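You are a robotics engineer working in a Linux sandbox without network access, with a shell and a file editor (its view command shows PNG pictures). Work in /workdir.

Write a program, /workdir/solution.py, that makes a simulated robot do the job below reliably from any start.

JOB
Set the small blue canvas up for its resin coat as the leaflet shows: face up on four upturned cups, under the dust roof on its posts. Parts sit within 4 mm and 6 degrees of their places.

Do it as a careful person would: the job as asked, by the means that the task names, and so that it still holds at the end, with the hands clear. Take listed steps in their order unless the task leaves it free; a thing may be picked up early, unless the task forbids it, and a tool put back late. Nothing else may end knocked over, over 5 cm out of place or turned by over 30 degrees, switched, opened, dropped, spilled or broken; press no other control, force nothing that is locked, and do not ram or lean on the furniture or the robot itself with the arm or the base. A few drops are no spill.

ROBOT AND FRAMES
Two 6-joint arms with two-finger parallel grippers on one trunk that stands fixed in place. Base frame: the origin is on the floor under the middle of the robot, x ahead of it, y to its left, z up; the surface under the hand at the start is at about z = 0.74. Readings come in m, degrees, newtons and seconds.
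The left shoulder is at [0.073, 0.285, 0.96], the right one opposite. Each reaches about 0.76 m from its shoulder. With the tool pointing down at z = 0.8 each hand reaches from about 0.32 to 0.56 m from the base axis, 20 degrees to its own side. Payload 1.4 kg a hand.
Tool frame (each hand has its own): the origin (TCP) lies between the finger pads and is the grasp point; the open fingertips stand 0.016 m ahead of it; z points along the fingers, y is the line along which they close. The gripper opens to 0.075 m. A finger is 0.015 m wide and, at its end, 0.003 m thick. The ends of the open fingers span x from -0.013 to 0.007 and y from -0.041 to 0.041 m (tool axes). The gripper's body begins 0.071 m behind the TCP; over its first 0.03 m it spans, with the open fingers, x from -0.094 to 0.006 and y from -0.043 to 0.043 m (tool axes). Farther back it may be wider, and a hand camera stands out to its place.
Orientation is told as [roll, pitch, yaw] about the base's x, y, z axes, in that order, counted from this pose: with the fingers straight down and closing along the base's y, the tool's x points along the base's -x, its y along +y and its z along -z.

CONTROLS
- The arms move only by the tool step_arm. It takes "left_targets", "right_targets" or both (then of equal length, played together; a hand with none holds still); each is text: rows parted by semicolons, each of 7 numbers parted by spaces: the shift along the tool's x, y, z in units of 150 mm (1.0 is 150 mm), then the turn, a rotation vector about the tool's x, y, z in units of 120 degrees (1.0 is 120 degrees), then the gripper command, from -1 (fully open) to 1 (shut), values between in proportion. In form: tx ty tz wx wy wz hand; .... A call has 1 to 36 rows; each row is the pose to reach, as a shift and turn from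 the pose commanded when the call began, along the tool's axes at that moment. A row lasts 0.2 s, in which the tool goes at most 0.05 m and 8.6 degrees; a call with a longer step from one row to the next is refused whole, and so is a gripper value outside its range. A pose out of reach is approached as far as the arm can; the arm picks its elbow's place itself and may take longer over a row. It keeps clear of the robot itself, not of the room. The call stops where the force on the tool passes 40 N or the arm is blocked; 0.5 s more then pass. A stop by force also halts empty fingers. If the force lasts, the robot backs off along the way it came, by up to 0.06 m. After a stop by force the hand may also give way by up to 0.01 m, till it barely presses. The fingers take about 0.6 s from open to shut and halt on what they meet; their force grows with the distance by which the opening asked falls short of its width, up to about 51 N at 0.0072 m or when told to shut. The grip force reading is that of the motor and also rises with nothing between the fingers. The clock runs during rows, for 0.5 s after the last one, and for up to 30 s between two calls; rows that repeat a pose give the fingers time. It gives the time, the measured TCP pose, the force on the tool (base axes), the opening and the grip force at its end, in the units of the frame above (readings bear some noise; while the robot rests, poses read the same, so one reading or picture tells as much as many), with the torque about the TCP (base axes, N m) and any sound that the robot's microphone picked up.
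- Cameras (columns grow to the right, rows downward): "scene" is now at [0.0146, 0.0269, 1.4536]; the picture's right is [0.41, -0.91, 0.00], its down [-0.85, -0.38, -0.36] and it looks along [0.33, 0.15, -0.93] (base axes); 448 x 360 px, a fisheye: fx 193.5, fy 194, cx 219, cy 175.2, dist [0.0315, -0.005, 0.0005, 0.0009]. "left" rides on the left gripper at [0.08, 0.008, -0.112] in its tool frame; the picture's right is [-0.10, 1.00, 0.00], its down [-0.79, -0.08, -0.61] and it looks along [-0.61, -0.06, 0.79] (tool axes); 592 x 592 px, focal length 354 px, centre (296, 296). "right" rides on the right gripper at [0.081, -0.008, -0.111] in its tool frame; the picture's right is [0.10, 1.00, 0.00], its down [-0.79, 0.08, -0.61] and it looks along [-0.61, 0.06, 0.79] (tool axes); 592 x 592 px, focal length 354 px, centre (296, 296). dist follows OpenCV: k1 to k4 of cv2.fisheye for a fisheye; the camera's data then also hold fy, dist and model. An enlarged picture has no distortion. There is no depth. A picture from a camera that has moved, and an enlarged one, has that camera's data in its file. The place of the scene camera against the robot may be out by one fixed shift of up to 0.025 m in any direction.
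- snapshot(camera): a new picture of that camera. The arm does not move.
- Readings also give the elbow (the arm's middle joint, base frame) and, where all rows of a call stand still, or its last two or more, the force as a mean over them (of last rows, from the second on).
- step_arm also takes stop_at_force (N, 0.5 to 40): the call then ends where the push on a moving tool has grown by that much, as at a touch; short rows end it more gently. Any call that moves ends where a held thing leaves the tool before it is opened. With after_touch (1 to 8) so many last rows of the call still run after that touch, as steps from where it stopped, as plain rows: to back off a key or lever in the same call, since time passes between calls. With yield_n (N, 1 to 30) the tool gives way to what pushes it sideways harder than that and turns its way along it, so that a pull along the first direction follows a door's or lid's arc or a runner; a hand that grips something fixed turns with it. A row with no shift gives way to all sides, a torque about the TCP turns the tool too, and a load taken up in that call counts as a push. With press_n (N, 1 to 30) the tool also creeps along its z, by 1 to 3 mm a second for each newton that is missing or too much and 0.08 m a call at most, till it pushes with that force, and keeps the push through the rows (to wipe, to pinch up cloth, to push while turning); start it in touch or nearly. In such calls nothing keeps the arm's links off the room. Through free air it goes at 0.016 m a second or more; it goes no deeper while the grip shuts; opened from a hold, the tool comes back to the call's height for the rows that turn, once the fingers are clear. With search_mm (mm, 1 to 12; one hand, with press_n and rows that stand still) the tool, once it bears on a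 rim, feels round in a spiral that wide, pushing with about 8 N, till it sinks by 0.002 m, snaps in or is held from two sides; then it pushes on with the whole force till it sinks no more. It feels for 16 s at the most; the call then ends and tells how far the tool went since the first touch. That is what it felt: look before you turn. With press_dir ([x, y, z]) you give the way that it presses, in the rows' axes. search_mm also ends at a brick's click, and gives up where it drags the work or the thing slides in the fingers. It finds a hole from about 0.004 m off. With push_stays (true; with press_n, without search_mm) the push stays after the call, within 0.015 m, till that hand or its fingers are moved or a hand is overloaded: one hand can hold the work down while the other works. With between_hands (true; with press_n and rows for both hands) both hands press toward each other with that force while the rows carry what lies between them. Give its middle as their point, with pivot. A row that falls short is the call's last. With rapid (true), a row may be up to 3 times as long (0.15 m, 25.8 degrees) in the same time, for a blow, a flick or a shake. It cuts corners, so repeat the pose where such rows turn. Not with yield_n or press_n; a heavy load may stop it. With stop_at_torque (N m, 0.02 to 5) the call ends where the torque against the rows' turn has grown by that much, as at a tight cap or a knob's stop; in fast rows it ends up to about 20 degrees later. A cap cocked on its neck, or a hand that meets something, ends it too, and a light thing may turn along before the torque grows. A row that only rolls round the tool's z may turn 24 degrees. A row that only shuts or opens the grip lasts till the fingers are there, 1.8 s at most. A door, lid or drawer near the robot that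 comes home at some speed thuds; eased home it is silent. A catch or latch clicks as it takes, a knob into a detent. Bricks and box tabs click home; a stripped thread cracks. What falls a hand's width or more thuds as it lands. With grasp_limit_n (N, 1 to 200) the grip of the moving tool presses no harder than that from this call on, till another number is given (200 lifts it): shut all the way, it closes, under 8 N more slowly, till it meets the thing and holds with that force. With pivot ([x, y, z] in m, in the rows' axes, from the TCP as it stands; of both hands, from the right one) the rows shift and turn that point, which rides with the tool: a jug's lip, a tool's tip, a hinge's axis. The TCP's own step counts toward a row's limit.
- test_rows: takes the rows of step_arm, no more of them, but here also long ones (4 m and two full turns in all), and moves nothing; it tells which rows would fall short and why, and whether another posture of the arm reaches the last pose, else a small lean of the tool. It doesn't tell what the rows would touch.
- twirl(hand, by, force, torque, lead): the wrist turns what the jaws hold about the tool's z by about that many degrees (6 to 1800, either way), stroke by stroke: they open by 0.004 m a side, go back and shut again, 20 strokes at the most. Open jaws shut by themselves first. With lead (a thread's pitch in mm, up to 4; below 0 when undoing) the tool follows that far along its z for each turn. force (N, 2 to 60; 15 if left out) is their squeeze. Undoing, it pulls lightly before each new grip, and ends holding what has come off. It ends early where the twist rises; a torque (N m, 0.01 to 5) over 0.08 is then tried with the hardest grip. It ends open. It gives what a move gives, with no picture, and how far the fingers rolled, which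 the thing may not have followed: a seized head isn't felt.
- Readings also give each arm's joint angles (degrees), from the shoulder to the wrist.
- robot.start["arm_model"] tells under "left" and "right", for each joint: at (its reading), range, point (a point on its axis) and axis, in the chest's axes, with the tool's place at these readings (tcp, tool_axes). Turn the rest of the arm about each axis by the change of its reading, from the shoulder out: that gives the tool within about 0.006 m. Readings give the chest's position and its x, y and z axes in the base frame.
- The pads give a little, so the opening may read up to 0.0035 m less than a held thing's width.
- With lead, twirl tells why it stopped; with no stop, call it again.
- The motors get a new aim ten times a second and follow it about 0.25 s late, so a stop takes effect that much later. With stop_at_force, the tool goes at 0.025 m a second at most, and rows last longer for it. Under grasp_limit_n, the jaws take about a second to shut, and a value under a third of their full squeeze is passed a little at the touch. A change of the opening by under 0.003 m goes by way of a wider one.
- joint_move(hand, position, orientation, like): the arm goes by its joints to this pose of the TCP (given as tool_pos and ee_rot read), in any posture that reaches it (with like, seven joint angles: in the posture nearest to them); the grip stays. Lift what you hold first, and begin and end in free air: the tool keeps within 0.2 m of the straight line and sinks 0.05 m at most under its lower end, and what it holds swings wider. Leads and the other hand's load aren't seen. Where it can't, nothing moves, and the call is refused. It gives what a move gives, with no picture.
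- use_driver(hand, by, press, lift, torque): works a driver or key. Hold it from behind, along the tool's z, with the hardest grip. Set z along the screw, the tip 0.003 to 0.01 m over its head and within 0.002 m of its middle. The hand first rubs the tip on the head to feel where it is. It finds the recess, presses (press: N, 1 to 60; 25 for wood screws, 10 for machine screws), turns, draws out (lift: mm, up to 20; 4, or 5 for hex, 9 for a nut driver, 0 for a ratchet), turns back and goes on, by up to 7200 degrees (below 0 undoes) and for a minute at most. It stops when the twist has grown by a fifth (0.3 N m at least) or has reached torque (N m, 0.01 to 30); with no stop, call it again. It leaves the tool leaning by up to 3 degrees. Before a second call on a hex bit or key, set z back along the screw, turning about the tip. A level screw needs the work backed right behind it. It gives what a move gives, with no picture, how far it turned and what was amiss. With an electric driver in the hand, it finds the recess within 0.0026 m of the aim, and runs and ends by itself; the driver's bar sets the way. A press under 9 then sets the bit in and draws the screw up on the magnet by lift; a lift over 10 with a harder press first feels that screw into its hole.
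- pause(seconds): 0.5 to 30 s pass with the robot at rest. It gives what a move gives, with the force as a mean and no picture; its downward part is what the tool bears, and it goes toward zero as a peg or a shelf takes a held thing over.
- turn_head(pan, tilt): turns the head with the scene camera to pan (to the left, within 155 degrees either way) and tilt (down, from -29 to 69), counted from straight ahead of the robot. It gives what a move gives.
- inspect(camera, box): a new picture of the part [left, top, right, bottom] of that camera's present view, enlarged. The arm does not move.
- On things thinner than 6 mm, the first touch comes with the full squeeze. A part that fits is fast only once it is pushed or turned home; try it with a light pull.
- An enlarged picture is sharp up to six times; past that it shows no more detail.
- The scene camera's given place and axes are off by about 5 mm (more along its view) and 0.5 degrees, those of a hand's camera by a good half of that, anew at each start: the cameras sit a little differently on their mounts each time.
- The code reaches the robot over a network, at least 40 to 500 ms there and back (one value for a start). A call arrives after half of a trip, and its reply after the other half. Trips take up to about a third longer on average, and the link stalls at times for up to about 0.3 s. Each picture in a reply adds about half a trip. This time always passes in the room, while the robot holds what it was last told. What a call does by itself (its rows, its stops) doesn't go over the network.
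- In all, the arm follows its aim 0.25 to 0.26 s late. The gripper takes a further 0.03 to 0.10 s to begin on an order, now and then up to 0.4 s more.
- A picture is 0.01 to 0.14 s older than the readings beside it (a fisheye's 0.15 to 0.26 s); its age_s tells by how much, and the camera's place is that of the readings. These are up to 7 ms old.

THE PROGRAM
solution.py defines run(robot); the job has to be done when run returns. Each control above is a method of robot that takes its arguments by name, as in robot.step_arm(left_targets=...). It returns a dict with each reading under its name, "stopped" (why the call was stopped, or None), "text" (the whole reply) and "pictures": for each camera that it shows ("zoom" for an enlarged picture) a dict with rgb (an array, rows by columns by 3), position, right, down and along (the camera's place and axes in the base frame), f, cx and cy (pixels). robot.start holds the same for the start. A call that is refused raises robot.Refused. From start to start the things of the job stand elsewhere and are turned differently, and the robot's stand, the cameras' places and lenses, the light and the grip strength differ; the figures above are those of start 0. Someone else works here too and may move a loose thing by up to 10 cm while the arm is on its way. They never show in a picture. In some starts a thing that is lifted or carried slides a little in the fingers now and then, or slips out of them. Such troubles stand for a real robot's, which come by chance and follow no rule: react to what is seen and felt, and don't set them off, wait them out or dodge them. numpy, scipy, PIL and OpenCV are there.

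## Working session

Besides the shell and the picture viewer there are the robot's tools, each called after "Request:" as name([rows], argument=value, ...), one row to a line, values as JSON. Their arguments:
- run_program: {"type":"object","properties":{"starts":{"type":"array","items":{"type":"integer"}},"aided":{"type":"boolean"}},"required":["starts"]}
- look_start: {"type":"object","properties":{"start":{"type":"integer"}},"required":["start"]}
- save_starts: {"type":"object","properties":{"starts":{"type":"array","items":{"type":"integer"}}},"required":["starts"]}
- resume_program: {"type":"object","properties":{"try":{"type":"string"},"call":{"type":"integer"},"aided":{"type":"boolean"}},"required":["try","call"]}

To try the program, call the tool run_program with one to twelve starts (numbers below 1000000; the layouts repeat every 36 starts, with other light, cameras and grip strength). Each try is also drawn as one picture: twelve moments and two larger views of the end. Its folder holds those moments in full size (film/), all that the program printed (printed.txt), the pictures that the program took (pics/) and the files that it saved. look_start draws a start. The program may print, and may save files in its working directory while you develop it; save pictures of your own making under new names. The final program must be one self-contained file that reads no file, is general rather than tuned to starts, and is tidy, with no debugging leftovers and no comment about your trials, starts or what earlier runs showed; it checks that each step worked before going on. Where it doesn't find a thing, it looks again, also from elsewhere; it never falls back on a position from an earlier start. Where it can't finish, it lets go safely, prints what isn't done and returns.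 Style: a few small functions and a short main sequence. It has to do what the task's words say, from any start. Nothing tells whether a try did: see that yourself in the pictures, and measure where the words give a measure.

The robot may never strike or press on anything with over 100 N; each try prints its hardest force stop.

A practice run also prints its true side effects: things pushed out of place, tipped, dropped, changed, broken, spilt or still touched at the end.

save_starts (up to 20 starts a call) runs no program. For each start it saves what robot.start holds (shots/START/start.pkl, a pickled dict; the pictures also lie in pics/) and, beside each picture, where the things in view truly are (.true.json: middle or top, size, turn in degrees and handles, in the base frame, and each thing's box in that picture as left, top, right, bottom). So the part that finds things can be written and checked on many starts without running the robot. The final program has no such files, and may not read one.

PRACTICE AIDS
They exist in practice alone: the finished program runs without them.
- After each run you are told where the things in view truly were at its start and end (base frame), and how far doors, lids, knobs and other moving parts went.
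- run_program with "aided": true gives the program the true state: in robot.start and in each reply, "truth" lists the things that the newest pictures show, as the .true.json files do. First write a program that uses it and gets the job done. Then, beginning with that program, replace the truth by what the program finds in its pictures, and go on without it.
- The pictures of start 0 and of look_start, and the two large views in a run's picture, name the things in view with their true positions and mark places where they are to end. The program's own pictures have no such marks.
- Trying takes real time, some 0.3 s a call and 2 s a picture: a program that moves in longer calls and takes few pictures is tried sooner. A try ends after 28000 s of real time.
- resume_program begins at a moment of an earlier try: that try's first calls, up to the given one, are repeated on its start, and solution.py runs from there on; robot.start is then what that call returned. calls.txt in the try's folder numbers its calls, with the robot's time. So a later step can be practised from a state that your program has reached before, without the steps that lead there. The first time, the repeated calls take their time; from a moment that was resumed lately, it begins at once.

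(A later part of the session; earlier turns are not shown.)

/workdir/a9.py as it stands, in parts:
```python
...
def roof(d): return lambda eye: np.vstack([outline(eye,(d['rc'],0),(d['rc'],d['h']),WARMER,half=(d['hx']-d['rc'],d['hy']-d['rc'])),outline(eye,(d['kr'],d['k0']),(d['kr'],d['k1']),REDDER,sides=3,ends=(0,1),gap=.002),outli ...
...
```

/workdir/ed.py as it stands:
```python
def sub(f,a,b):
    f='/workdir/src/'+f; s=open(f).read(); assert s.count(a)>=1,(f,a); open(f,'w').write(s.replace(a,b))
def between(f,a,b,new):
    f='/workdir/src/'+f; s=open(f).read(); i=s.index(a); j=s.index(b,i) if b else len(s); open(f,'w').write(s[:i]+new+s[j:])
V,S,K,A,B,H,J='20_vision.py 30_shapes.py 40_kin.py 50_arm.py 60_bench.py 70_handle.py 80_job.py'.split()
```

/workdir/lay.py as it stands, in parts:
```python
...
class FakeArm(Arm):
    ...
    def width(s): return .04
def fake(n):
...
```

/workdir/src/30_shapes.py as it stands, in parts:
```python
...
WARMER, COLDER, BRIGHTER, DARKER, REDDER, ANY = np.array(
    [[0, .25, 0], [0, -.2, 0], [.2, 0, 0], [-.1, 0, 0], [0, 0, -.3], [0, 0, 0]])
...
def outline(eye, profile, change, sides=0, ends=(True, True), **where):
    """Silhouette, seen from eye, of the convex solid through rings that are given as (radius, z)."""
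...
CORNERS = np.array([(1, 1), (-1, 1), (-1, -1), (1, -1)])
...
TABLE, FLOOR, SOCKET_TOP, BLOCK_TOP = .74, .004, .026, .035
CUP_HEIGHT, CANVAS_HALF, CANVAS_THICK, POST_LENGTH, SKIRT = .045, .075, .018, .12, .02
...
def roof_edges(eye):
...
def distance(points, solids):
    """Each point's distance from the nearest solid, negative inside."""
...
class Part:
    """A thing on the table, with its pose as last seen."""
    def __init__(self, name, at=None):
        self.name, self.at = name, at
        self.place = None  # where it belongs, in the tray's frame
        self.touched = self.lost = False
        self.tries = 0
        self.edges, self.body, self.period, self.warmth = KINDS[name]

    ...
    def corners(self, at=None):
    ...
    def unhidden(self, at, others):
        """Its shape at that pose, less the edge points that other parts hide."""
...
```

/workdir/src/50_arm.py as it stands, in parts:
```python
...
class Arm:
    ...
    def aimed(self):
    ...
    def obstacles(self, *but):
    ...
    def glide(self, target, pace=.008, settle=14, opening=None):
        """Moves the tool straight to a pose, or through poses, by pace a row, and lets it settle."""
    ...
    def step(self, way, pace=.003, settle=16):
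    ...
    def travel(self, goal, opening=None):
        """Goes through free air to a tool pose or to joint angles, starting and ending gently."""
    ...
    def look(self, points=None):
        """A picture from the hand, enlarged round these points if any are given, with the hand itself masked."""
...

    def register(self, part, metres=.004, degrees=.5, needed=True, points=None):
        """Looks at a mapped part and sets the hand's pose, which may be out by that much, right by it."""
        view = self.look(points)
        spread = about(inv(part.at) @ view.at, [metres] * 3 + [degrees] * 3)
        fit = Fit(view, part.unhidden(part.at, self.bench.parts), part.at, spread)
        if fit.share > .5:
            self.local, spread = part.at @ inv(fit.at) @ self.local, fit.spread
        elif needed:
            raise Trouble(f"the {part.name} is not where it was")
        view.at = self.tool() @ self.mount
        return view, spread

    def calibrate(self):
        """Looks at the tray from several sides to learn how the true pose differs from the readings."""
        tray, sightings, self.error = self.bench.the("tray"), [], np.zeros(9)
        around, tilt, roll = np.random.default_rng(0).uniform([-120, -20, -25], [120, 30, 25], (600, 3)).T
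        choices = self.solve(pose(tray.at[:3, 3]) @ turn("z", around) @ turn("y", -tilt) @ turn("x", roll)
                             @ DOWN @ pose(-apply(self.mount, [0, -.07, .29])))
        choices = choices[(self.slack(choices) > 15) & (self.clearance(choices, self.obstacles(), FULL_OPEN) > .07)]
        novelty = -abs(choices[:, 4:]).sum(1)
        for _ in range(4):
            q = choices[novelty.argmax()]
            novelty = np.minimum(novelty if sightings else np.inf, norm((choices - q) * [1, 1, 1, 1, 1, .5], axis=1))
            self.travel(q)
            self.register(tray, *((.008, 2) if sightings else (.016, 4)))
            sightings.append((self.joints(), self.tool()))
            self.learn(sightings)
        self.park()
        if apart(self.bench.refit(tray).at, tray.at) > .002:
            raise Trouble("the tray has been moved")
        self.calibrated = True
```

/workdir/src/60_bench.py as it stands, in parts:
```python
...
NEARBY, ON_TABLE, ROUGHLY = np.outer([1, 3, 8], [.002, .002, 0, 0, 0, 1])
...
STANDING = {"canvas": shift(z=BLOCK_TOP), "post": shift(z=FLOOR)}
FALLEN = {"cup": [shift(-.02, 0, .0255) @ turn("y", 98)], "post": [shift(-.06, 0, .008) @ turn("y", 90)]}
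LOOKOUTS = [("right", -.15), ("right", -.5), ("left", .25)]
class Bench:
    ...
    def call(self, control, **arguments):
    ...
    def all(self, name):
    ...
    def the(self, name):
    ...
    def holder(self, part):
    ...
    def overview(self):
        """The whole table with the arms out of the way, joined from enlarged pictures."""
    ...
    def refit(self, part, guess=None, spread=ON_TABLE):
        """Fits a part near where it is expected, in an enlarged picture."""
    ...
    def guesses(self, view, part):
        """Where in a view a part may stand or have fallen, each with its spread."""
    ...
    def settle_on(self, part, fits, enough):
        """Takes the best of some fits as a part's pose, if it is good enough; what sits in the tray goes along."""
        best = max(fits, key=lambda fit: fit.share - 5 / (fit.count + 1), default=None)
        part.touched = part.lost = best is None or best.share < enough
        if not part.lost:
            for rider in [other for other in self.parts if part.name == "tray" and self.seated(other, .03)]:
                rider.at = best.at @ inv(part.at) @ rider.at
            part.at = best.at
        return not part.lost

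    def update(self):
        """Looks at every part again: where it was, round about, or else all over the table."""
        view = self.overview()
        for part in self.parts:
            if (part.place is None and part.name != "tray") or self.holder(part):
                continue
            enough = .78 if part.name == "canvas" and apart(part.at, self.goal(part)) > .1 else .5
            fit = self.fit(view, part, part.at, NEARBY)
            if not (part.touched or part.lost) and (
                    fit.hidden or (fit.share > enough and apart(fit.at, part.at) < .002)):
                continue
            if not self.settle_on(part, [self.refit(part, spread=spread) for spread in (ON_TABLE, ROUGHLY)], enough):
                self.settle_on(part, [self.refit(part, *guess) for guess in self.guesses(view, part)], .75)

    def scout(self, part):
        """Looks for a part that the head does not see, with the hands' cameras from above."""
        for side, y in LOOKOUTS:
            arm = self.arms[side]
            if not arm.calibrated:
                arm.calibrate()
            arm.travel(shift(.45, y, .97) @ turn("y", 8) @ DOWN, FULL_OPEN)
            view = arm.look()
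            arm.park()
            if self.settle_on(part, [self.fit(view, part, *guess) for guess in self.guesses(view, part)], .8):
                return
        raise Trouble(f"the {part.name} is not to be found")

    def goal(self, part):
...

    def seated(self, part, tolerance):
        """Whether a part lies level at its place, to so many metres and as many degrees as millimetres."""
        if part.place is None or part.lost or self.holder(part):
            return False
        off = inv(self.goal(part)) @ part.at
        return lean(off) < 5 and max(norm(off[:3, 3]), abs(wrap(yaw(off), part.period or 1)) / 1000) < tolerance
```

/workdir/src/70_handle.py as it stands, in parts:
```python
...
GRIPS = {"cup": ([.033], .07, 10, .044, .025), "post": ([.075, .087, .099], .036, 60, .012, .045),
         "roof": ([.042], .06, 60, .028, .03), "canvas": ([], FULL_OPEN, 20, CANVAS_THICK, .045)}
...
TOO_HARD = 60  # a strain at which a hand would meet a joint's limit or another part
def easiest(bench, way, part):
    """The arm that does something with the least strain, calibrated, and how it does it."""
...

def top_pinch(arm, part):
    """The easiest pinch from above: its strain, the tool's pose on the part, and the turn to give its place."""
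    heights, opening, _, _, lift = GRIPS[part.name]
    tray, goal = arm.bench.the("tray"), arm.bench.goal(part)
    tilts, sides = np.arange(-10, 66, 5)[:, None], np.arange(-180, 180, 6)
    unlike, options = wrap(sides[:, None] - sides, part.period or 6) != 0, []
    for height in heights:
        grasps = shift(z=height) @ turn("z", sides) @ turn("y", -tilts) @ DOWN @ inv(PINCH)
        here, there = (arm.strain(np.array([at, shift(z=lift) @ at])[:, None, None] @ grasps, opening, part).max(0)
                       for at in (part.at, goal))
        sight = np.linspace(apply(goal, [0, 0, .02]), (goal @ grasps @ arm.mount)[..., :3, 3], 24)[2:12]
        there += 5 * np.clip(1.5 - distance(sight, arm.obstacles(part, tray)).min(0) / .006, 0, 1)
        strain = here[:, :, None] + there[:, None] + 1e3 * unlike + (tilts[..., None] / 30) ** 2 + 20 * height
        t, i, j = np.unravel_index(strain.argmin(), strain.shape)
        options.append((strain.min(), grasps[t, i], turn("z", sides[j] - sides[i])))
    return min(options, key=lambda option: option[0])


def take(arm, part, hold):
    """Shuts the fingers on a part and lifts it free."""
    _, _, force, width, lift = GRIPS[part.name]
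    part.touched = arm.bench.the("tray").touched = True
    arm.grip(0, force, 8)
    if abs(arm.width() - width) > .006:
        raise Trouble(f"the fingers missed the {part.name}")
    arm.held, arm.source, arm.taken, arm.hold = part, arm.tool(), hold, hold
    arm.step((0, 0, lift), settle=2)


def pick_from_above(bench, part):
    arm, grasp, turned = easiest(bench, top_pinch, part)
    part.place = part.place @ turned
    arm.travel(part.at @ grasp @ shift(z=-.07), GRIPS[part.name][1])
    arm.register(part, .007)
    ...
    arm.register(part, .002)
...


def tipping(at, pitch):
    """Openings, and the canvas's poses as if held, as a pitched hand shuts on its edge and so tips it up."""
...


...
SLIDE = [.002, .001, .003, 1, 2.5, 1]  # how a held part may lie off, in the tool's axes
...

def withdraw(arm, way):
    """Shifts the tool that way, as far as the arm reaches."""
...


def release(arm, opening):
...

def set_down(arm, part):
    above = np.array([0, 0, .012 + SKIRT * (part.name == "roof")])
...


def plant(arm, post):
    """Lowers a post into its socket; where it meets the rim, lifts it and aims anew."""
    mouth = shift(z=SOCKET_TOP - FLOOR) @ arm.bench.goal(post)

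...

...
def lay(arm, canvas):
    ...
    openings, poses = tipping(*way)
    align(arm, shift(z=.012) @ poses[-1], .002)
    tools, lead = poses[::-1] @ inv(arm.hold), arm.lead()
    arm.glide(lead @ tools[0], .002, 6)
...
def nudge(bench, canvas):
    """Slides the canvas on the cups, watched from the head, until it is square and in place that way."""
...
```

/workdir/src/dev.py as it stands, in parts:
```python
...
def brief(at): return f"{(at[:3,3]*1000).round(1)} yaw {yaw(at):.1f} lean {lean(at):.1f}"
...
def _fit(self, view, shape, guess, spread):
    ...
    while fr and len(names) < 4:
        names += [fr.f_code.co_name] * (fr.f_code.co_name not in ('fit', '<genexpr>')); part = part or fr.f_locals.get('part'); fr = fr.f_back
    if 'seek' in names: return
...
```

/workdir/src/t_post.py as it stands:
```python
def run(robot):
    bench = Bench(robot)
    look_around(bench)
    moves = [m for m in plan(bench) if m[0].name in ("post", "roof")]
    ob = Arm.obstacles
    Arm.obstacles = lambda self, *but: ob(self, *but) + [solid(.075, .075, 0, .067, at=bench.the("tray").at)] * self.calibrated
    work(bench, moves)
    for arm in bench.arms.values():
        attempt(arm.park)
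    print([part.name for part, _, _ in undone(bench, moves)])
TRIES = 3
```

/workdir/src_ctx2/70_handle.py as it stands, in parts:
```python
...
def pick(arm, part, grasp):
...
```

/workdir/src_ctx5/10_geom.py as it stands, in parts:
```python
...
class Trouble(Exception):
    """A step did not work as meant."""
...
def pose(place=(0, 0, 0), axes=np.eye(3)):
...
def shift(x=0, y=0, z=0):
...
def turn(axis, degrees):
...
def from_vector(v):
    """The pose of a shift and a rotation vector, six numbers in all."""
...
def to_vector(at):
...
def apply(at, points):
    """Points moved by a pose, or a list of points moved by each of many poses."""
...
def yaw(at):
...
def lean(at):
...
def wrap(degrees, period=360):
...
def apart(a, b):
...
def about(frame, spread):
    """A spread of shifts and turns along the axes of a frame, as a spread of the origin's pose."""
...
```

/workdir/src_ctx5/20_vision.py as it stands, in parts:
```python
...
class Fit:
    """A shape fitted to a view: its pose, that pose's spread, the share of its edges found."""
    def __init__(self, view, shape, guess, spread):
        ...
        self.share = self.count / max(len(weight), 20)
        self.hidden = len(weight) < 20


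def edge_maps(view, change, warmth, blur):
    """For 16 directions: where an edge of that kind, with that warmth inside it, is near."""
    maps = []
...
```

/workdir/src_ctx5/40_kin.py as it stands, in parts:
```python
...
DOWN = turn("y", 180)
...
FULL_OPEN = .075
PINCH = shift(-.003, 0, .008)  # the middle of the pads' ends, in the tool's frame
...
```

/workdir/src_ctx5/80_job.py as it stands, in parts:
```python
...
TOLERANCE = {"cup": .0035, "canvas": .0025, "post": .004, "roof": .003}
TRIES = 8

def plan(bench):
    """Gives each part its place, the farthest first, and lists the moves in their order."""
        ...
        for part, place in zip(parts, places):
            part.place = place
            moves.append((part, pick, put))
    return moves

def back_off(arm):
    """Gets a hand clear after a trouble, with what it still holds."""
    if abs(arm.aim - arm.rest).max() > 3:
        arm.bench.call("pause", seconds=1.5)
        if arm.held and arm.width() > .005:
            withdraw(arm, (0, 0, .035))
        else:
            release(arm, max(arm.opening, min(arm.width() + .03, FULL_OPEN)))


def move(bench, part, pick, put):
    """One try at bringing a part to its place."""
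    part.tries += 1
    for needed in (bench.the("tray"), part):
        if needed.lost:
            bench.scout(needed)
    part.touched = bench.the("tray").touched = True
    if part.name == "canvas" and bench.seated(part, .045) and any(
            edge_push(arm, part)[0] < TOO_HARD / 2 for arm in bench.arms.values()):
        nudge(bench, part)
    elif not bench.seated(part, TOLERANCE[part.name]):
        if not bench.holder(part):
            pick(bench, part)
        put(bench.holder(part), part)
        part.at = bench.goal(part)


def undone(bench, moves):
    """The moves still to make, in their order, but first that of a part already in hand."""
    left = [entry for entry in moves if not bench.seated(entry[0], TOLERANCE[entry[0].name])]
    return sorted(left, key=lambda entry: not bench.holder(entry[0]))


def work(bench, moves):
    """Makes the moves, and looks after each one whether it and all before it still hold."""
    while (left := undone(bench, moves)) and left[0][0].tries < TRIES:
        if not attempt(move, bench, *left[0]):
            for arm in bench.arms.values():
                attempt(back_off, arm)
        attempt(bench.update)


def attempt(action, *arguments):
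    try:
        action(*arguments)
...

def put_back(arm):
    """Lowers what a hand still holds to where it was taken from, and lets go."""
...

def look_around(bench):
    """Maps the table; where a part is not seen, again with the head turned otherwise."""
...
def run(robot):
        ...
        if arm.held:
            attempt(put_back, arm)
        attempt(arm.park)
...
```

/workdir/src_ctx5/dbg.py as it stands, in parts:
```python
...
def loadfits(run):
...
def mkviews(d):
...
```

View /workdir/pics/m.png

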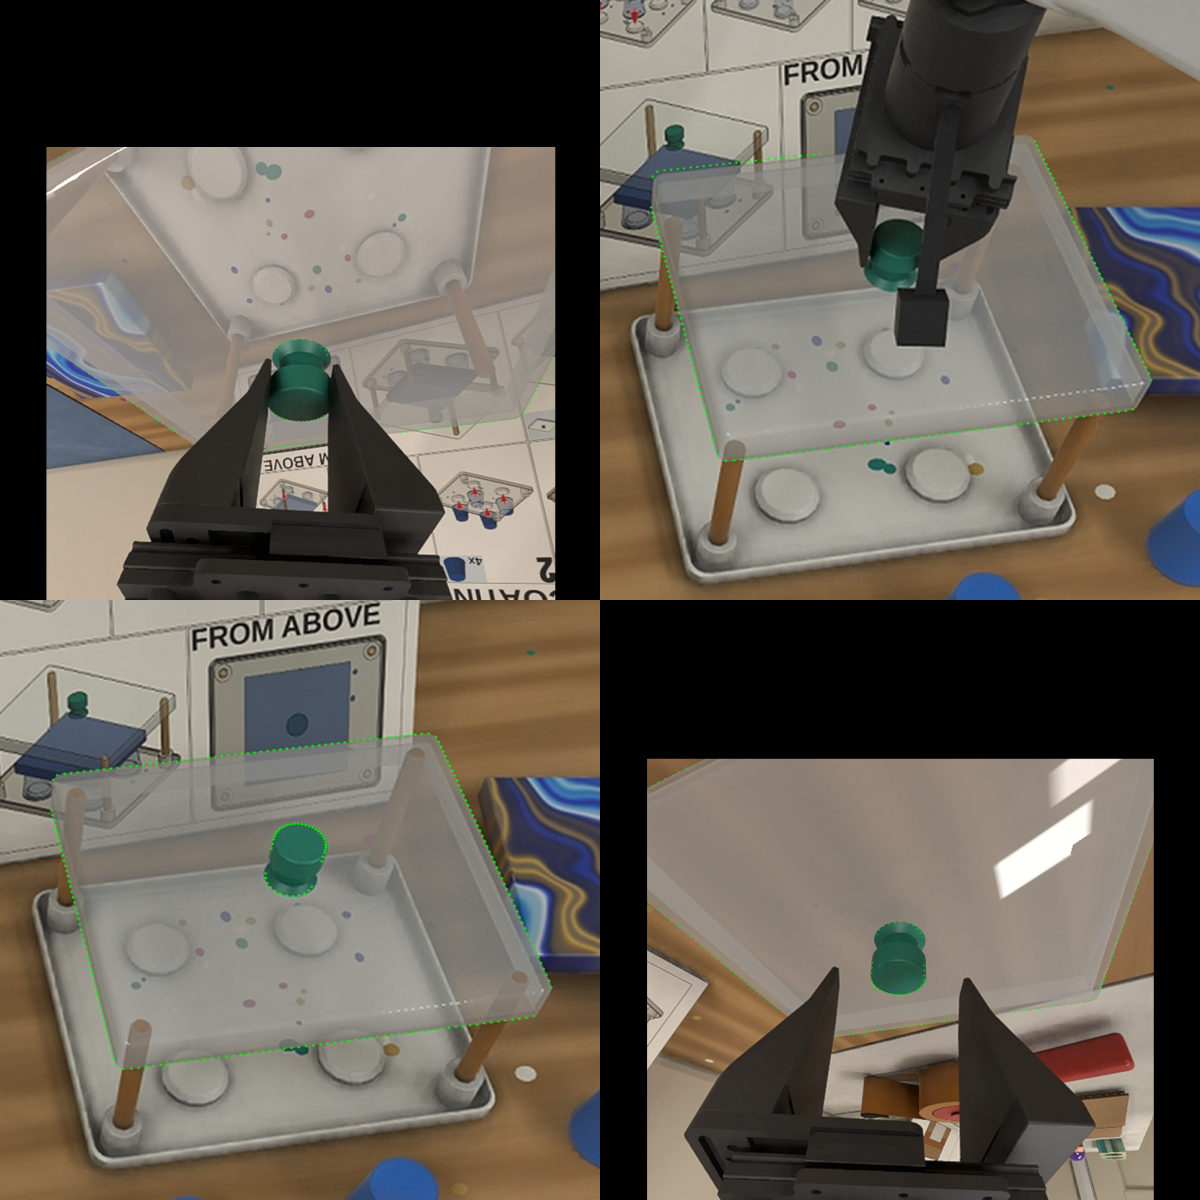

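```bash
cd /workdir && cat > /tmp/e.py <<'EOF'
import sys; sys.path.insert(0,'/workdir')
from ed import *
between(S,'def knob_edges','def leaflet_edges','''def roof_edges(eye):
    knob = [outline(eye, [(.0142, .04), (.0142, .051)], REDDER, sides=3, ends=(False, True), gap=.001),
            outline(eye, [(.0135, .022), (.0135, .03)], REDDER, ends=(True, False), gap=.001)]
    return np.vstack(knob + [outline(eye, [(.0063, 0), (.0063, .0215)], change, half=(.113, .093), gap=gap)
                             for change, gap in [(WARMER, .012), (ANY, .005)]])


''')
EOF
python3 /tmp/e.py; cat > d8.py <<'EOF'
from lay import *
for run in ('035_start16','035_start37','031_start48','031_start37','031_start57'):
    F=loadfits(run); out=''
    for n,d in F.items():
        if d['name']=='roof' and 'scout' not in d['by'] and len(out)<620:
            parts=[Part(nm,at) for nm,at,me in d['parts'] if not me]; part=Part('roof',d['guess']); v=mkviews(d)[0]
            f=Fit(v,part.unhidden(part.at,parts),part.at,d['spread'])
            out+=f" {n} {d['by'][0][:4]} {d['share']:.2f}>{f.share:.2f} {norm((f.at-d['at'])[:3,3]*1000):.1f}mm l{lean(f.at):.1f} y{yaw(f.at)-yaw(d['at']):.1f};"
    print(run[-11:],out)
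EOF
python3 d8.py; for k in cup canvas; do echo $k; cat runs/031*/log.txt | grep "align/feel $k" | awk '{printf "%s/%s ",$7,$9}' | cut -c1-1500; done; grep -n "not to be seen" runs/031_start40/log.txt | head -2
```

```text
035_start16  6 refi 0.97>0.97 0.0mm l0.0 y-0.0; 168 regi 0.87>0.91 0.1mm l0.8 y0.0; 169 regi 0.84>0.88 0.1mm l0.2 y0.0; 171 feel 0.44>0.76 0.4mm l1.8 y-0.3; 173 feel 0.34>0.79 0.5mm l2.5 y-0.0; 175 feel 0.40>0.71 0.4mm l0.1 y-0.3; 177 feel 0.34>0.78 1.1mm l0.9 y-0.1; 180 upda 0.39>0.77 0.4mm l0.0 y0.0; 181 refi 0.41>0.80 0.1mm l0.0 y0.0; 182 refi 0.40>0.79 0.1mm l0.0 y0.0; 183 refi 0.16>0.46 0.3mm l0.0 y0.1; 184 refi 0.44>0.45 0.0mm l0.0 y-0.0; 185 upda 0.40>0.77 0.4mm l0.0 y0.0; 186 refi 0.40>0.79 0.1mm l0.0 y0.0; 187 refi 0.40>0.79 0.1mm l0.0 y0.0; 188 refi 0.81>0.78 6.4mm l0.0 y-0.2; 189 refi 0.45>0.44 0.2mm l0.0 y-0.1; 194 refi 0.82>0.56 6.9mm l0.0 y-0.2;
035_start37  6 refi 0.98>0.98 0.0mm l0.0 y0.0; 120 regi 0.99>0.98 0.0mm l0.8 y0.0; 121 regi 0.96>0.96 0.0mm l0.2 y-0.0; 123 feel 0.36>0.79 0.7mm l2.0 y-0.1; 127 feel 0.39>0.58 1.1mm l1.0 y-0.1; 131 feel 0.37>0.79 0.6mm l2.4 y0.2;
031_start48  6 refi 0.98>0.97 0.0mm l0.0 y0.0; 93 upda 0.99>0.99 0.1mm l0.0 y0.0; 94 refi 0.98>0.98 0.1mm l0.0 y0.0; 95 refi 0.98>0.96 0.2mm l0.0 y0.1; 238 regi 0.86>0.92 0.1mm l0.6 y-0.0; 239 regi 0.81>0.90 0.1mm l0.1 y-0.0; 241 feel 0.50>0.81 2.6mm l2.3 y-1.1; 243 feel 0.36>0.69 3.0mm l2.2 y-0.9; 245 feel 0.78>0.89 0.4mm l3.6 y-0.0; 247 feel 0.44>0.79 0.0mm l4.1 y-0.0; 250 upda 0.54>0.82 0.2mm l0.0 y-0.1; 251 refi 0.53>0.82 0.2mm l0.0 y-0.0; 252 refi 0.52>0.82 0.2mm l0.0 y-0.0; 253 regi 0.50>0.80 0.2mm l0.2 y0.0; 259 refi 0.52>0.81 0.2mm l0.0 y-0.0; 260 refi 0.53>0.81 0.2mm l0.0 y-0.1;
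031_start37  6 refi 0.99>0.98 0.0mm l0.0 y-0.0; 189 regi 0.98>0.98 0.0mm l0.8 y-0.0; 190 regi 0.96>0.96 0.0mm l0.3 y0.0; 192 feel 0.45>0.80 0.1mm l2.2 y-0.0; 194 feel 0.50>0.80 0.3mm l2.7 y-0.1; 196 feel 0.44>0.80 0.1mm l0.6 y0.1; 198 feel 0.47>0.80 0.6mm l0.3 y-0.2; 201 upda 0.47>0.76 0.3mm l0.0 y0.1; 202 refi 0.49>0.84 0.2mm l0.0 y0.0; 203 refi 0.49>0.83 0.3mm l0.0 y0.1; 204 refi 0.98>1.00 0.6mm l0.0 y-0.2; 205 refi 0.95>0.98 0.5mm l0.0 y0.2; 208 refi 0.98>1.00 0.4mm l0.0 y-0.1; 209 refi 0.98>1.00 0.8mm l0.0 y-0.3; 212 refi 0.98>1.00 0.4mm l0.0 y-0.1; 213 refi 0.98>1.00 0.9mm l0.0 y-0.1; 216 refi 0.98>1.00 0.5mm l0.0 y-0.0;
031_start57  6 refi 0.99>0.99 0.0mm l0.0 y-0.0; 450 regi 0.94>0.93 0.1mm l0.8 y0.0; 451 regi 0.93>0.91 0.0mm l0.2 y-0.0; 453 feel 0.55>0.76 0.3mm l1.1 y0.0; 455 feel 0.52>0.71 0.3mm l2.4 y-0.1; 457 feel 0.56>0.73 0.2mm l1.0 y-0.1; 459 feel 0.52>0.73 0.1mm l1.4 y-0.0; 461 feel 0.57>0.79 0.0mm l1.6 y0.1; 463 feel 0.51>0.71 0.1mm l1.5 y0.0; 465 feel 0.56>0.76 0.1mm l1.0 y-0.0; 467 feel 0.53>0.74 0.0mm l1.3 y0.0; 469 feel 0.51>0.70 1.0mm l1.0 y0.3; 471 feel 0.49>0.71 1.2mm l1.3 y-0.6; 474 upda 0.63>0.86 0.0mm l0.0 y-0.0; 475 refi 0.62>0.85 0.0mm l0.0 y-0.0; 476 refi 0.62>0.85 0.0mm l0.0 y-0.0;
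cup
0.98/48 1.00/28 0.98/48 1.00/27 0.98/48 0.96/26 0.98/48 1.00/27 0.98/48 1.00/27 0.98/46 1.00/29 1.00/47 1.00/29 1.00/47 1.00/27 1.00/48 1.00/26 1.00/44 1.00/28 0.98/43 0.96/27 1.00/49 1.00/28 1.00/50 1.00/28 1.00/50 1.00/28 0.98/48 1.00/28 1.00/49 0.93/26 1.00/47 1.00/34 0.79/38 0.45/9 0.77/37 0.63/22 1.00/47 1.00/33 0.94/44 1.00/33 0.33/17 0.31/16 0.16/7 0.13/6 0.18/8 0.96/45 0.97/33 0.96/26 1.00/33 1.00/48 1.00/25 1.00/48 1.00/25 0.92/46 1.00/30 0.98/49 1.00/29 1.00/50 1.00/28 0.98/49 1.00/28 0.98/48 1.00/28 0.98/48 0.96/27 0.89/42 1.00/28 0.91/43 1.00/28 0.78/39 0.00/0 0.80/40 0.28/8 1.00/49 1.00/29 0.96/47 1.00/28 1.00/47 0.94/29 0.96/45 0.93/28 0.96/45 0.90/26 1.00/47 1.00/26 1.00/43 0.97/33 1.00/44 1.00/35 0.96/47 1.00/24 1.00/28 0.96/22 1.00/49 1.00/23 1.00/47 1.00/22 1.00/47 1.00/22 1.00/47 1.00/22 1.00/42 1.00/34 1.00/42 1.00/33 1.00/40 0.96/24 1.00/39 1.00/24 
canvas
0.74/144 0.69/137 0.64/134 0.64/134 0.60/124 0.66/146 0.63/139 0.66/145 0.83/182 0.77/169 0.66/141 0.67/143 
44:[43 109s] TROUBLE the cup is not to be seen in the fingers
54:[55 138s] TROUBLE the cup is not to be seen in the fingers
```

```bash
cd /workdir && cat > /tmp/e.py <<'EOF'
import sys; sys.path.insert(0,'/workdir')
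from ed import *
# ---- arm.register
between(A,'    def register(','    def calibrate','''    def register(self, part, metres=.004, degrees=.5, needed=True, points=None):
        """Looks at a mapped part and sets the hand's pose, which may be out by that much, right by it."""
        view = self.look(points)
        spread = about(inv(part.at) @ pose(view.at[:3, 3]), [metres, metres, .6 * metres] + [degrees] * 3)
        fit = Fit(view, part.unhidden(part.at, self.bench.parts), part.at, spread)
        if fit.share > .5:
            self.local, spread = part.at @ inv(fit.at) @ self.local, fit.spread
        elif needed:
            raise Trouble(f"the {part.name} is not where it was")
        view.at = self.tool() @ self.mount
        return view, spread

''')
# ---- picking
between(H,'def top_pinch','def take(','''TILTS, AROUND = np.r_[-10:85:5, 90:350:10], np.arange(-180, 180, 6)


def pinches(part):
    """Tool poses on a round part, by kind (height and tilt) and by side, and how unhandy each kind is."""
    heights, tilts = np.array(list(itertools.product(GRIPS[part.name][0], TILTS if lean(part.at) > 20 else TILTS[:16]))).T
    grasps = np.array([shift(z=height) @ turn("z", AROUND) @ turn("y", -tilt) @ DOWN @ inv(PINCH)
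                       for height, tilt in zip(heights, tilts)])
    return grasps, np.minimum(wrap(tilts) ** 2 / 900, 4) + 20 * heights


def reaching(arm, part, at, grasps):
    """The strain of holding a part by each grasp, at that pose and lifted from it, with its foot in sight."""
    _, opening, _, _, lift = GRIPS[part.name]
    sight = np.linspace(apply(at, [0, 0, .02]), (at @ grasps @ arm.mount)[..., :3, 3], 24)[2:12]
    hidden = np.clip(1.5 - distance(sight, arm.obstacles(part, *arm.bench.all("tray"), *arm.bench.all("holder"))
                                    ).min(0) / .006, 0, 1)
    return arm.strain(np.array([at @ grasps, shift(z=lift) @ at @ grasps]), opening, part).max(0) + 5 * hidden


def top_pinch(arm, part):
    """The easiest pinch by which a part can be taken and stood in its place: its strain and the tool's pose on it."""
    grasps, unhandy = pinches(part)
    here, there = (reaching(arm, part, at, grasps) for at in (part.at, arm.bench.goal(part)))
    strain = here + (there.min(1) + unhandy)[:, None]
    return strain.min(), grasps[np.unravel_index(strain.argmin(), strain.shape)]


def half_way(arm, part):
    """For a fallen part, the easiest way to lay it so that it can be stood up: strain, grasp, the tool's last pose."""
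    grasps, _ = pinches(part)
    here, there = (reaching(arm, part, at, grasps) for at in (part.at, arm.bench.goal(part)))
    options = []
    for spot, heading in itertools.product((part.home, part.corners().mean(0)), range(0, 360, 15)):
        rest = shift(*spot[:2], TABLE + .002) @ turn("z", heading) @ FALLEN[part.name][0]
        level = grasps[:, AROUND % 180 == 0]
        laid = reaching(arm, part, rest, level)
        first, second = (strain.min(1) + laid.min(1) for strain in (here, there))
        kind = first.argmin()
        options.append(((first.min() + second.min()) / 2, grasps[kind, here[kind].argmin()],
                        rest @ level[kind, laid[kind].argmin()]))
    return min(options, key=lambda option: option[0])


''')
between(H,'def pick_from_above','def tipping','''def pinch(arm, part, grasp):
    """Comes down on a part, looking twice on the way, and takes it."""
    arm.travel(part.at @ grasp @ shift(z=-.07), GRIPS[part.name][1])
    arm.register(part, .006)
    arm.glide(part.at @ grasp @ shift(z=-.03), settle=8)
    arm.register(part, .002)
    arm.glide(part.at @ grasp)
    take(arm, part, inv(arm.tool()) @ part.at)


def pick_from_above(bench, part):
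    arm, grasp = easiest(bench, top_pinch, part)
    pinch(arm, part, grasp)


''')
between(H,'SLIDE = ','def withdraw','''SLIDE = np.array([.002, .001, .003, 1, 2.5, 1])  # how a held part may lie off, in the tool's axes
SKEW = np.array([.005, 0, .005, .7, 4, .7])  # the same for the canvas, as the head sees it
PROBES = [0, 0, -.0015, .0015]  # on further tries, shifts along the line of sight, the least sure way


def fit_held(arm, view, hold, spread):
    at = arm.tool() @ hold
    return Fit(view, arm.held.unhidden(at, arm.bench.parts), at, about(inv(hold) @ PINCH, spread))


def find_held(arm, view, spread):
    """Fits the held part as it lay in the fingers or, if that fits better, slid and swung about the pinch."""
    best = fit_held(arm, view, arm.taken, spread)
    if best.share < .8:
        swung = PINCH @ turn("y", np.arange(-60, 61, 15)) @ inv(PINCH) @ arm.taken
        other = max((fit_held(arm, view, hold, spread * [3, 1, 3, 1, 3, 1]) for hold in swung), key=Fit.merit)
        if other.merit() > max(best.merit() + .1, .5):
            best, arm.taken = other, inv(arm.tool()) @ other.at
    if best.share < .45:
        raise Trouble(f"the {arm.held.name} is not to be seen in the fingers")
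    return best


def from_head(arm):
    """The head's view of the held part and its place, set right by the tray."""
    bench, tray = arm.bench, arm.bench.the("tray")
    view = bench.look(np.vstack([arm.held.corners(), apply(bench.goal(arm.held), np.c_[CORNERS * .03, [0] * 4])]))
    seen = bench.fit(view, tray, tray.at, NEARBY)
    if seen.share > .45:
        view.at = tray.at @ inv(seen.at) @ view.at
    elif not seen.hidden:
        raise Trouble("the tray is not where it was")
    return view


def feel(arm):
    """Looks how the held part lies in the fingers and over the tray."""
    part, bench, tray = arm.held, arm.bench, arm.bench.the("tray")
    view, doubt = arm.register(tray, needed=part.name == "post")
    fit = find_held(arm, from_head(arm), SKEW) if part.name == "canvas" else find_held(arm, view, SLIDE)
    part.at, shape = fit.at, part.unhidden(fit.at, bench.parts)
    if part.name == "post":  # its width, enlarged, tells how far off its foot is
        mouth = apply(bench.goal(part), np.c_[CORNERS * .012, [SOCKET_TOP - FLOOR] * 4])
        hold = inv(arm.tool()) @ fit.at
        close, _ = arm.register(tray, .001, .1, False, np.vstack([mouth, apply(fit.at, [0, 0, .055])]))
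        view.at, fit = close.at, fit_held(arm, close, hold, SLIDE)
        fit = Fit(view, shape, fit.at, fit.spread)
    elif part.name == "cup":
        fit = Fit(from_head(arm), shape, fit.at, np.c_[fit.spread, about(inv(fit.at) @ tray.at, 1) @ doubt])
    elif part.name == "roof":
        fit = bench.fit(from_head(arm), part, fit.at, [.005, .005, 0, .7, .7, 4])
    part.at = fit.at if fit.share > .45 else part.at
    arm.hold = inv(arm.tool()) @ part.at


def hover(arm, target):
    arm.travel(shift(z=.025) @ target @ inv(arm.hold))
    arm.step((0, 0, 0), settle=10)
    feel(arm)


def bring(arm, part, height):
    """Carries a part over its place, turned the way that is easiest as it lies in the fingers."""
    turns = turn("z", np.arange(0, 360, part.period or 6))
    strain = reaching(arm, part, arm.bench.goal(part), turns @ inv(arm.hold))
    part.place = part.place @ turns[strain.argmin()]
    hover(arm, shift(z=height) @ arm.bench.goal(part))


def align(arm, target, tolerance):
    """Brings the held part to the target by sight; returns what is left of its offset."""
    part = arm.held
    for gains in [(1, 1)] + [(.8, .5)] * 6:
        way = to_vector(inv(part.at) @ target)
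        if norm(way[3:]) > 10 or norm(way[:2]) > .025:
            raise Trouble(f"the {part.name} has slid in the fingers")
        arm.glide(part.at @ from_vector(way * np.repeat(gains, 3)) @ inv(part.at) @ arm.aimed(), .004, 16)
        feel(arm)
        miss = (part.at - target)[:3, 3]
        log('   miss', miss * 1000, to_vector(inv(part.at) @ target)[3:])
        if norm(miss[:2]) < tolerance and abs(miss[2]) < .004 and norm(to_vector(inv(part.at) @ target)[3:]) < 3:
            break
    if norm(miss[:2]) > 3 * tolerance:
        raise Trouble(f"the {part.name} does not come over its place")
    return miss


''')
between(H,'def set_down','def plant','''def put_down(arm, tool):
    """Lowers the held part until the tool has that pose, and lets go."""
    arm.travel(shift(z=.05) @ tool)
    arm.glide(tool, .004)
    release(arm, GRIPS[arm.held.name][1])


def turn_round(bench, part):
    arm, grasp, tool = easiest(bench, half_way, part)
    pinch(arm, part, grasp)
    put_down(arm, tool)


def set_down(arm, part):
    """Sets a cup on its pad or, in two stages because of its skirt, the roof on the posts."""
    heights, drop = ([SKIRT + .012, .009], .002) if part.name == "roof" else ([.012], 0)
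    bring(arm, part, heights[0])
    for height in heights:
        miss = align(arm, shift(z=height) @ arm.bench.goal(part), .002)
    arm.step((0, 0, drop - heights[-1]) - .7 * miss, .002, 8)
    log('sunk to', brief(part.at))
    release(arm, GRIPS[part.name][1])


''')
sub(H,'''    """Lowers a post into its socket; where it meets the rim, lifts it and aims anew."""
''','''    """Lowers a post into its socket, first a little, to see that it has not met the rim."""
    bring(arm, post, SOCKET_TOP - FLOOR + .007)
''')
sub(H,'''    align(arm, shift(z=.012) @ poses[-1], .002)
''','''    hover(arm, shift(z=.012) @ poses[-1])
    align(arm, shift(z=.012) @ poses[-1], .002)
''')
sub(V,'''        self.hidden = len(weight) < 20
''','''        self.hidden = len(weight) < 20

    def merit(self):
        return self.share - 5 / (self.count + 1)
''')
sub(S,'''        self.place = None  # where it belongs, in the tray's frame
''','''        self.home = self.place = None  # where it was found; where it belongs, in the tray's frame
''')
sub(B,'''FALLEN = {"cup": [shift(-.02, 0, .0255) @ turn("y", 98)], "post"''','''FALLEN = {"cup": [shift(-.02, 0, .0255) @ turn("y", 98), shift(z=CUP_HEIGHT) @ DOWN],
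          "post"''')
sub(B,"key=lambda fit: fit.share - 5 / (fit.count + 1), default","key=Fit.merit, default")
between(B,'    def update(self):','    def scout','''    def relocate(self, view, part):
        """Looks for a part round where it was and, unless it is plainly there, all over the table."""
        fits = [self.refit(part, spread=spread) for spread in (ON_TABLE, ROUGHLY)]
        self.settle_on(part, fits, .5)
        if not self.seated(part, .02 if part.period else .005) and max(fit.share for fit in fits) < .85:
            self.settle_on(part, fits + [self.refit(part, *guess) for guess in self.guesses(view, part)], .6)

    def update(self):
        """Looks at every part again, and more closely at those that were touched or seem to have moved."""
        view = self.overview()
        for part in self.parts:
            if (part.place is not None or part.name == "tray") and not self.holder(part):
                fit = self.fit(view, part, part.at, NEARBY)
                still = fit.hidden or (fit.share > .5 and apart(fit.at, part.at) < .002)
                if part.touched or part.lost or not (still or self.covered(part)):
                    self.relocate(view, part)

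''')
sub(B,'''    def seated(self''','''    def covered(self, part):
        """Whether a part sits in the tray under the canvas or the roof."""
        return self.seated(part, .01) and any(
            self.seated(cover, .045) and cover.at[2, 3] > part.at[2, 3] + .01
            for cover in self.all("roof") + self.all("canvas") * (part.name == "cup"))

    def seated(self''')
# ---- job
sub(J,"            part.place = place\n","            part.home, part.place = part.at[:3, 3], place\n")
between(J,'def back_off','def undone','''def back_off(arm):
    """Gets a hand clear after a trouble, with what it still holds; what it has lost is expected below."""
    part, bench = arm.held, arm.bench
    if part or abs(arm.aim - arm.rest).max() > 3:
        bench.call("pause", seconds=1.5)
        if part and arm.width() > .005:
            return withdraw(arm, (0, 0, .035))
        if part:
            level = bench.goal(part)[2, 3] if apart(part.at, bench.goal(part)) < .06 else part.home[2]
            part.at = shift(*part.at[:2, 3], level) @ turn("z", yaw(part.at))
        release(arm, max(arm.opening, min(arm.width() + .03, FULL_OPEN)))


def within_reach(bench, way, part):
    return any(way(arm, part)[0] < TOO_HARD / 2 for arm in bench.arms.values())


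def move(bench, part, pick, put):
    """One try at bringing a part to its place, or at least nearer to it."""
    part.tries += 1
    for needed in (bench.the("tray"), part):
        if needed.lost:
            bench.scout(needed)
    part.touched = bench.the("tray").touched = True
    fallen = part.name in FALLEN and lean(part.at) > 45 and not bench.holder(part)
    if fallen and part.name == "post" and not within_reach(bench, top_pinch, part):
        part.at = part.at @ shift(z=POST_LENGTH) @ DOWN
    if fallen and not within_reach(bench, top_pinch, part):
        turn_round(bench, part)
    elif part.name == "canvas" and bench.seated(part, .045) and within_reach(bench, edge_push, part):
        nudge(bench, part)
    elif not bench.seated(part, TOLERANCE[part.name]):
        if not bench.holder(part):
            pick(bench, part)
        put(bench.holder(part), part)
        part.at = bench.goal(part)


''')
between(J,'def work(','def attempt','''def work(bench, moves):
    """Makes the moves, and looks after each one whether it and all before it still hold."""
    while (left := undone(bench, moves)) and (part := left[0][0]).tries < TRIES:
        if not attempt(move, bench, *left[0]):
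            for arm in bench.arms.values():
                attempt(back_off, arm)
        if not bench.holder(part) or part.tries % 2 == 0:
            attempt(bench.update)


''')
between(J,'def put_back','def look_around','')
sub(J,"attempt(put_back, arm)","attempt(put_down, arm, arm.source)")
sub(J,"TRIES = 8","TRIES = 10")
EOF
python3 /tmp/e.py; sed -i "s/not in ('fit', '<genexpr>'))/not in ('fit', '<genexpr>', 'fit_held', '<listcomp>'))/" src/dev.py; ./build.sh src/dev.py src/t_post.py; cat > d9.py <<'EOF'
from lay import *
log=lambda *a:None
mount=pickle.load(open('runs/035_start16/states.pkl','rb'))[1]['arms']['right']['mount']
rng=np.random.default_rng(0)
for n in (4,16,21):
    b=fake(n)
    for a in b.arms.values(): a.mount=mount
    moves=plan(b); arm=b.arms['right']
    t=time.time(); print(n,[round(top_pinch(arm,m[0])[0],1) for m in moves if m[0].name!='canvas'],time.time()-t)
    for nm,st in (('cup',0),('cup',1),('post',0)):
        p=[m[0] for m in moves if m[0].name==nm][0]; at0=p.at; out=''; t=time.time()
        c=[m[0] for m in moves if m[0].name=='cup'][1]; c0=c.at; c.at=shift(2)
        for h in range(0,360,60) if st==0 else [0]:
            p.at=shift(*c.home[:2],TABLE)@turn('z',h)@FALLEN[nm][st]
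            s=top_pinch(arm,p)[0]; out+=f' {h}:{s:.0f}'+(f'/{half_way(arm,p)[0]:.0f}' if s>30 else '')
        p.at=at0; c.at=c0; print(' ',nm,st,out,round(time.time()-t))
EOF
python3 d9.py
```

```text
4 [np.float64(2.7), np.float64(2.4), np.float64(1.4), np.float64(0.9), np.float64(5.0), np.float64(3.1), np.float64(2.4), np.float64(1.6), np.float64(7.8)] 6.895631790161133
  cup 0  0:77/12 60:27 120:105/17 180:258/17 240:101/16 300:47/11 17
  cup 1  0:299/22 3
  post 0  0:31/19 60:17 120:72/23 180:155/23 240:82/22 300:26 58
16 [np.float64(1.1), np.float64(1.0), np.float64(0.7), np.float64(0.7), np.float64(2.8), np.float64(4.5), np.float64(5.3), np.float64(7.4), np.float64(1.3)] 7.067609071731567
  cup 0  0:95/6 60:27 120:30/6 180:30/6 240:17 300:107/6 15
  cup 1  0:284/11 3
  post 0  0:26 60:17 120:24 180:24 240:16 300:23 27
21 [np.float64(1.4), np.float64(0.8), np.float64(1.3), np.float64(0.7), np.float64(3.4), np.float64(2.3), np.float64(2.2), np.float64(1.7), np.float64(5.2)] 8.561529636383057
  cup 0  0:55/8 60:22 120:42/8 180:265/8 240:43/8 300:60/8 20
  cup 1  0:563/13 3
  post 0  0:17 60:17 120:24 180:105/14 240:23 300:18 35
```

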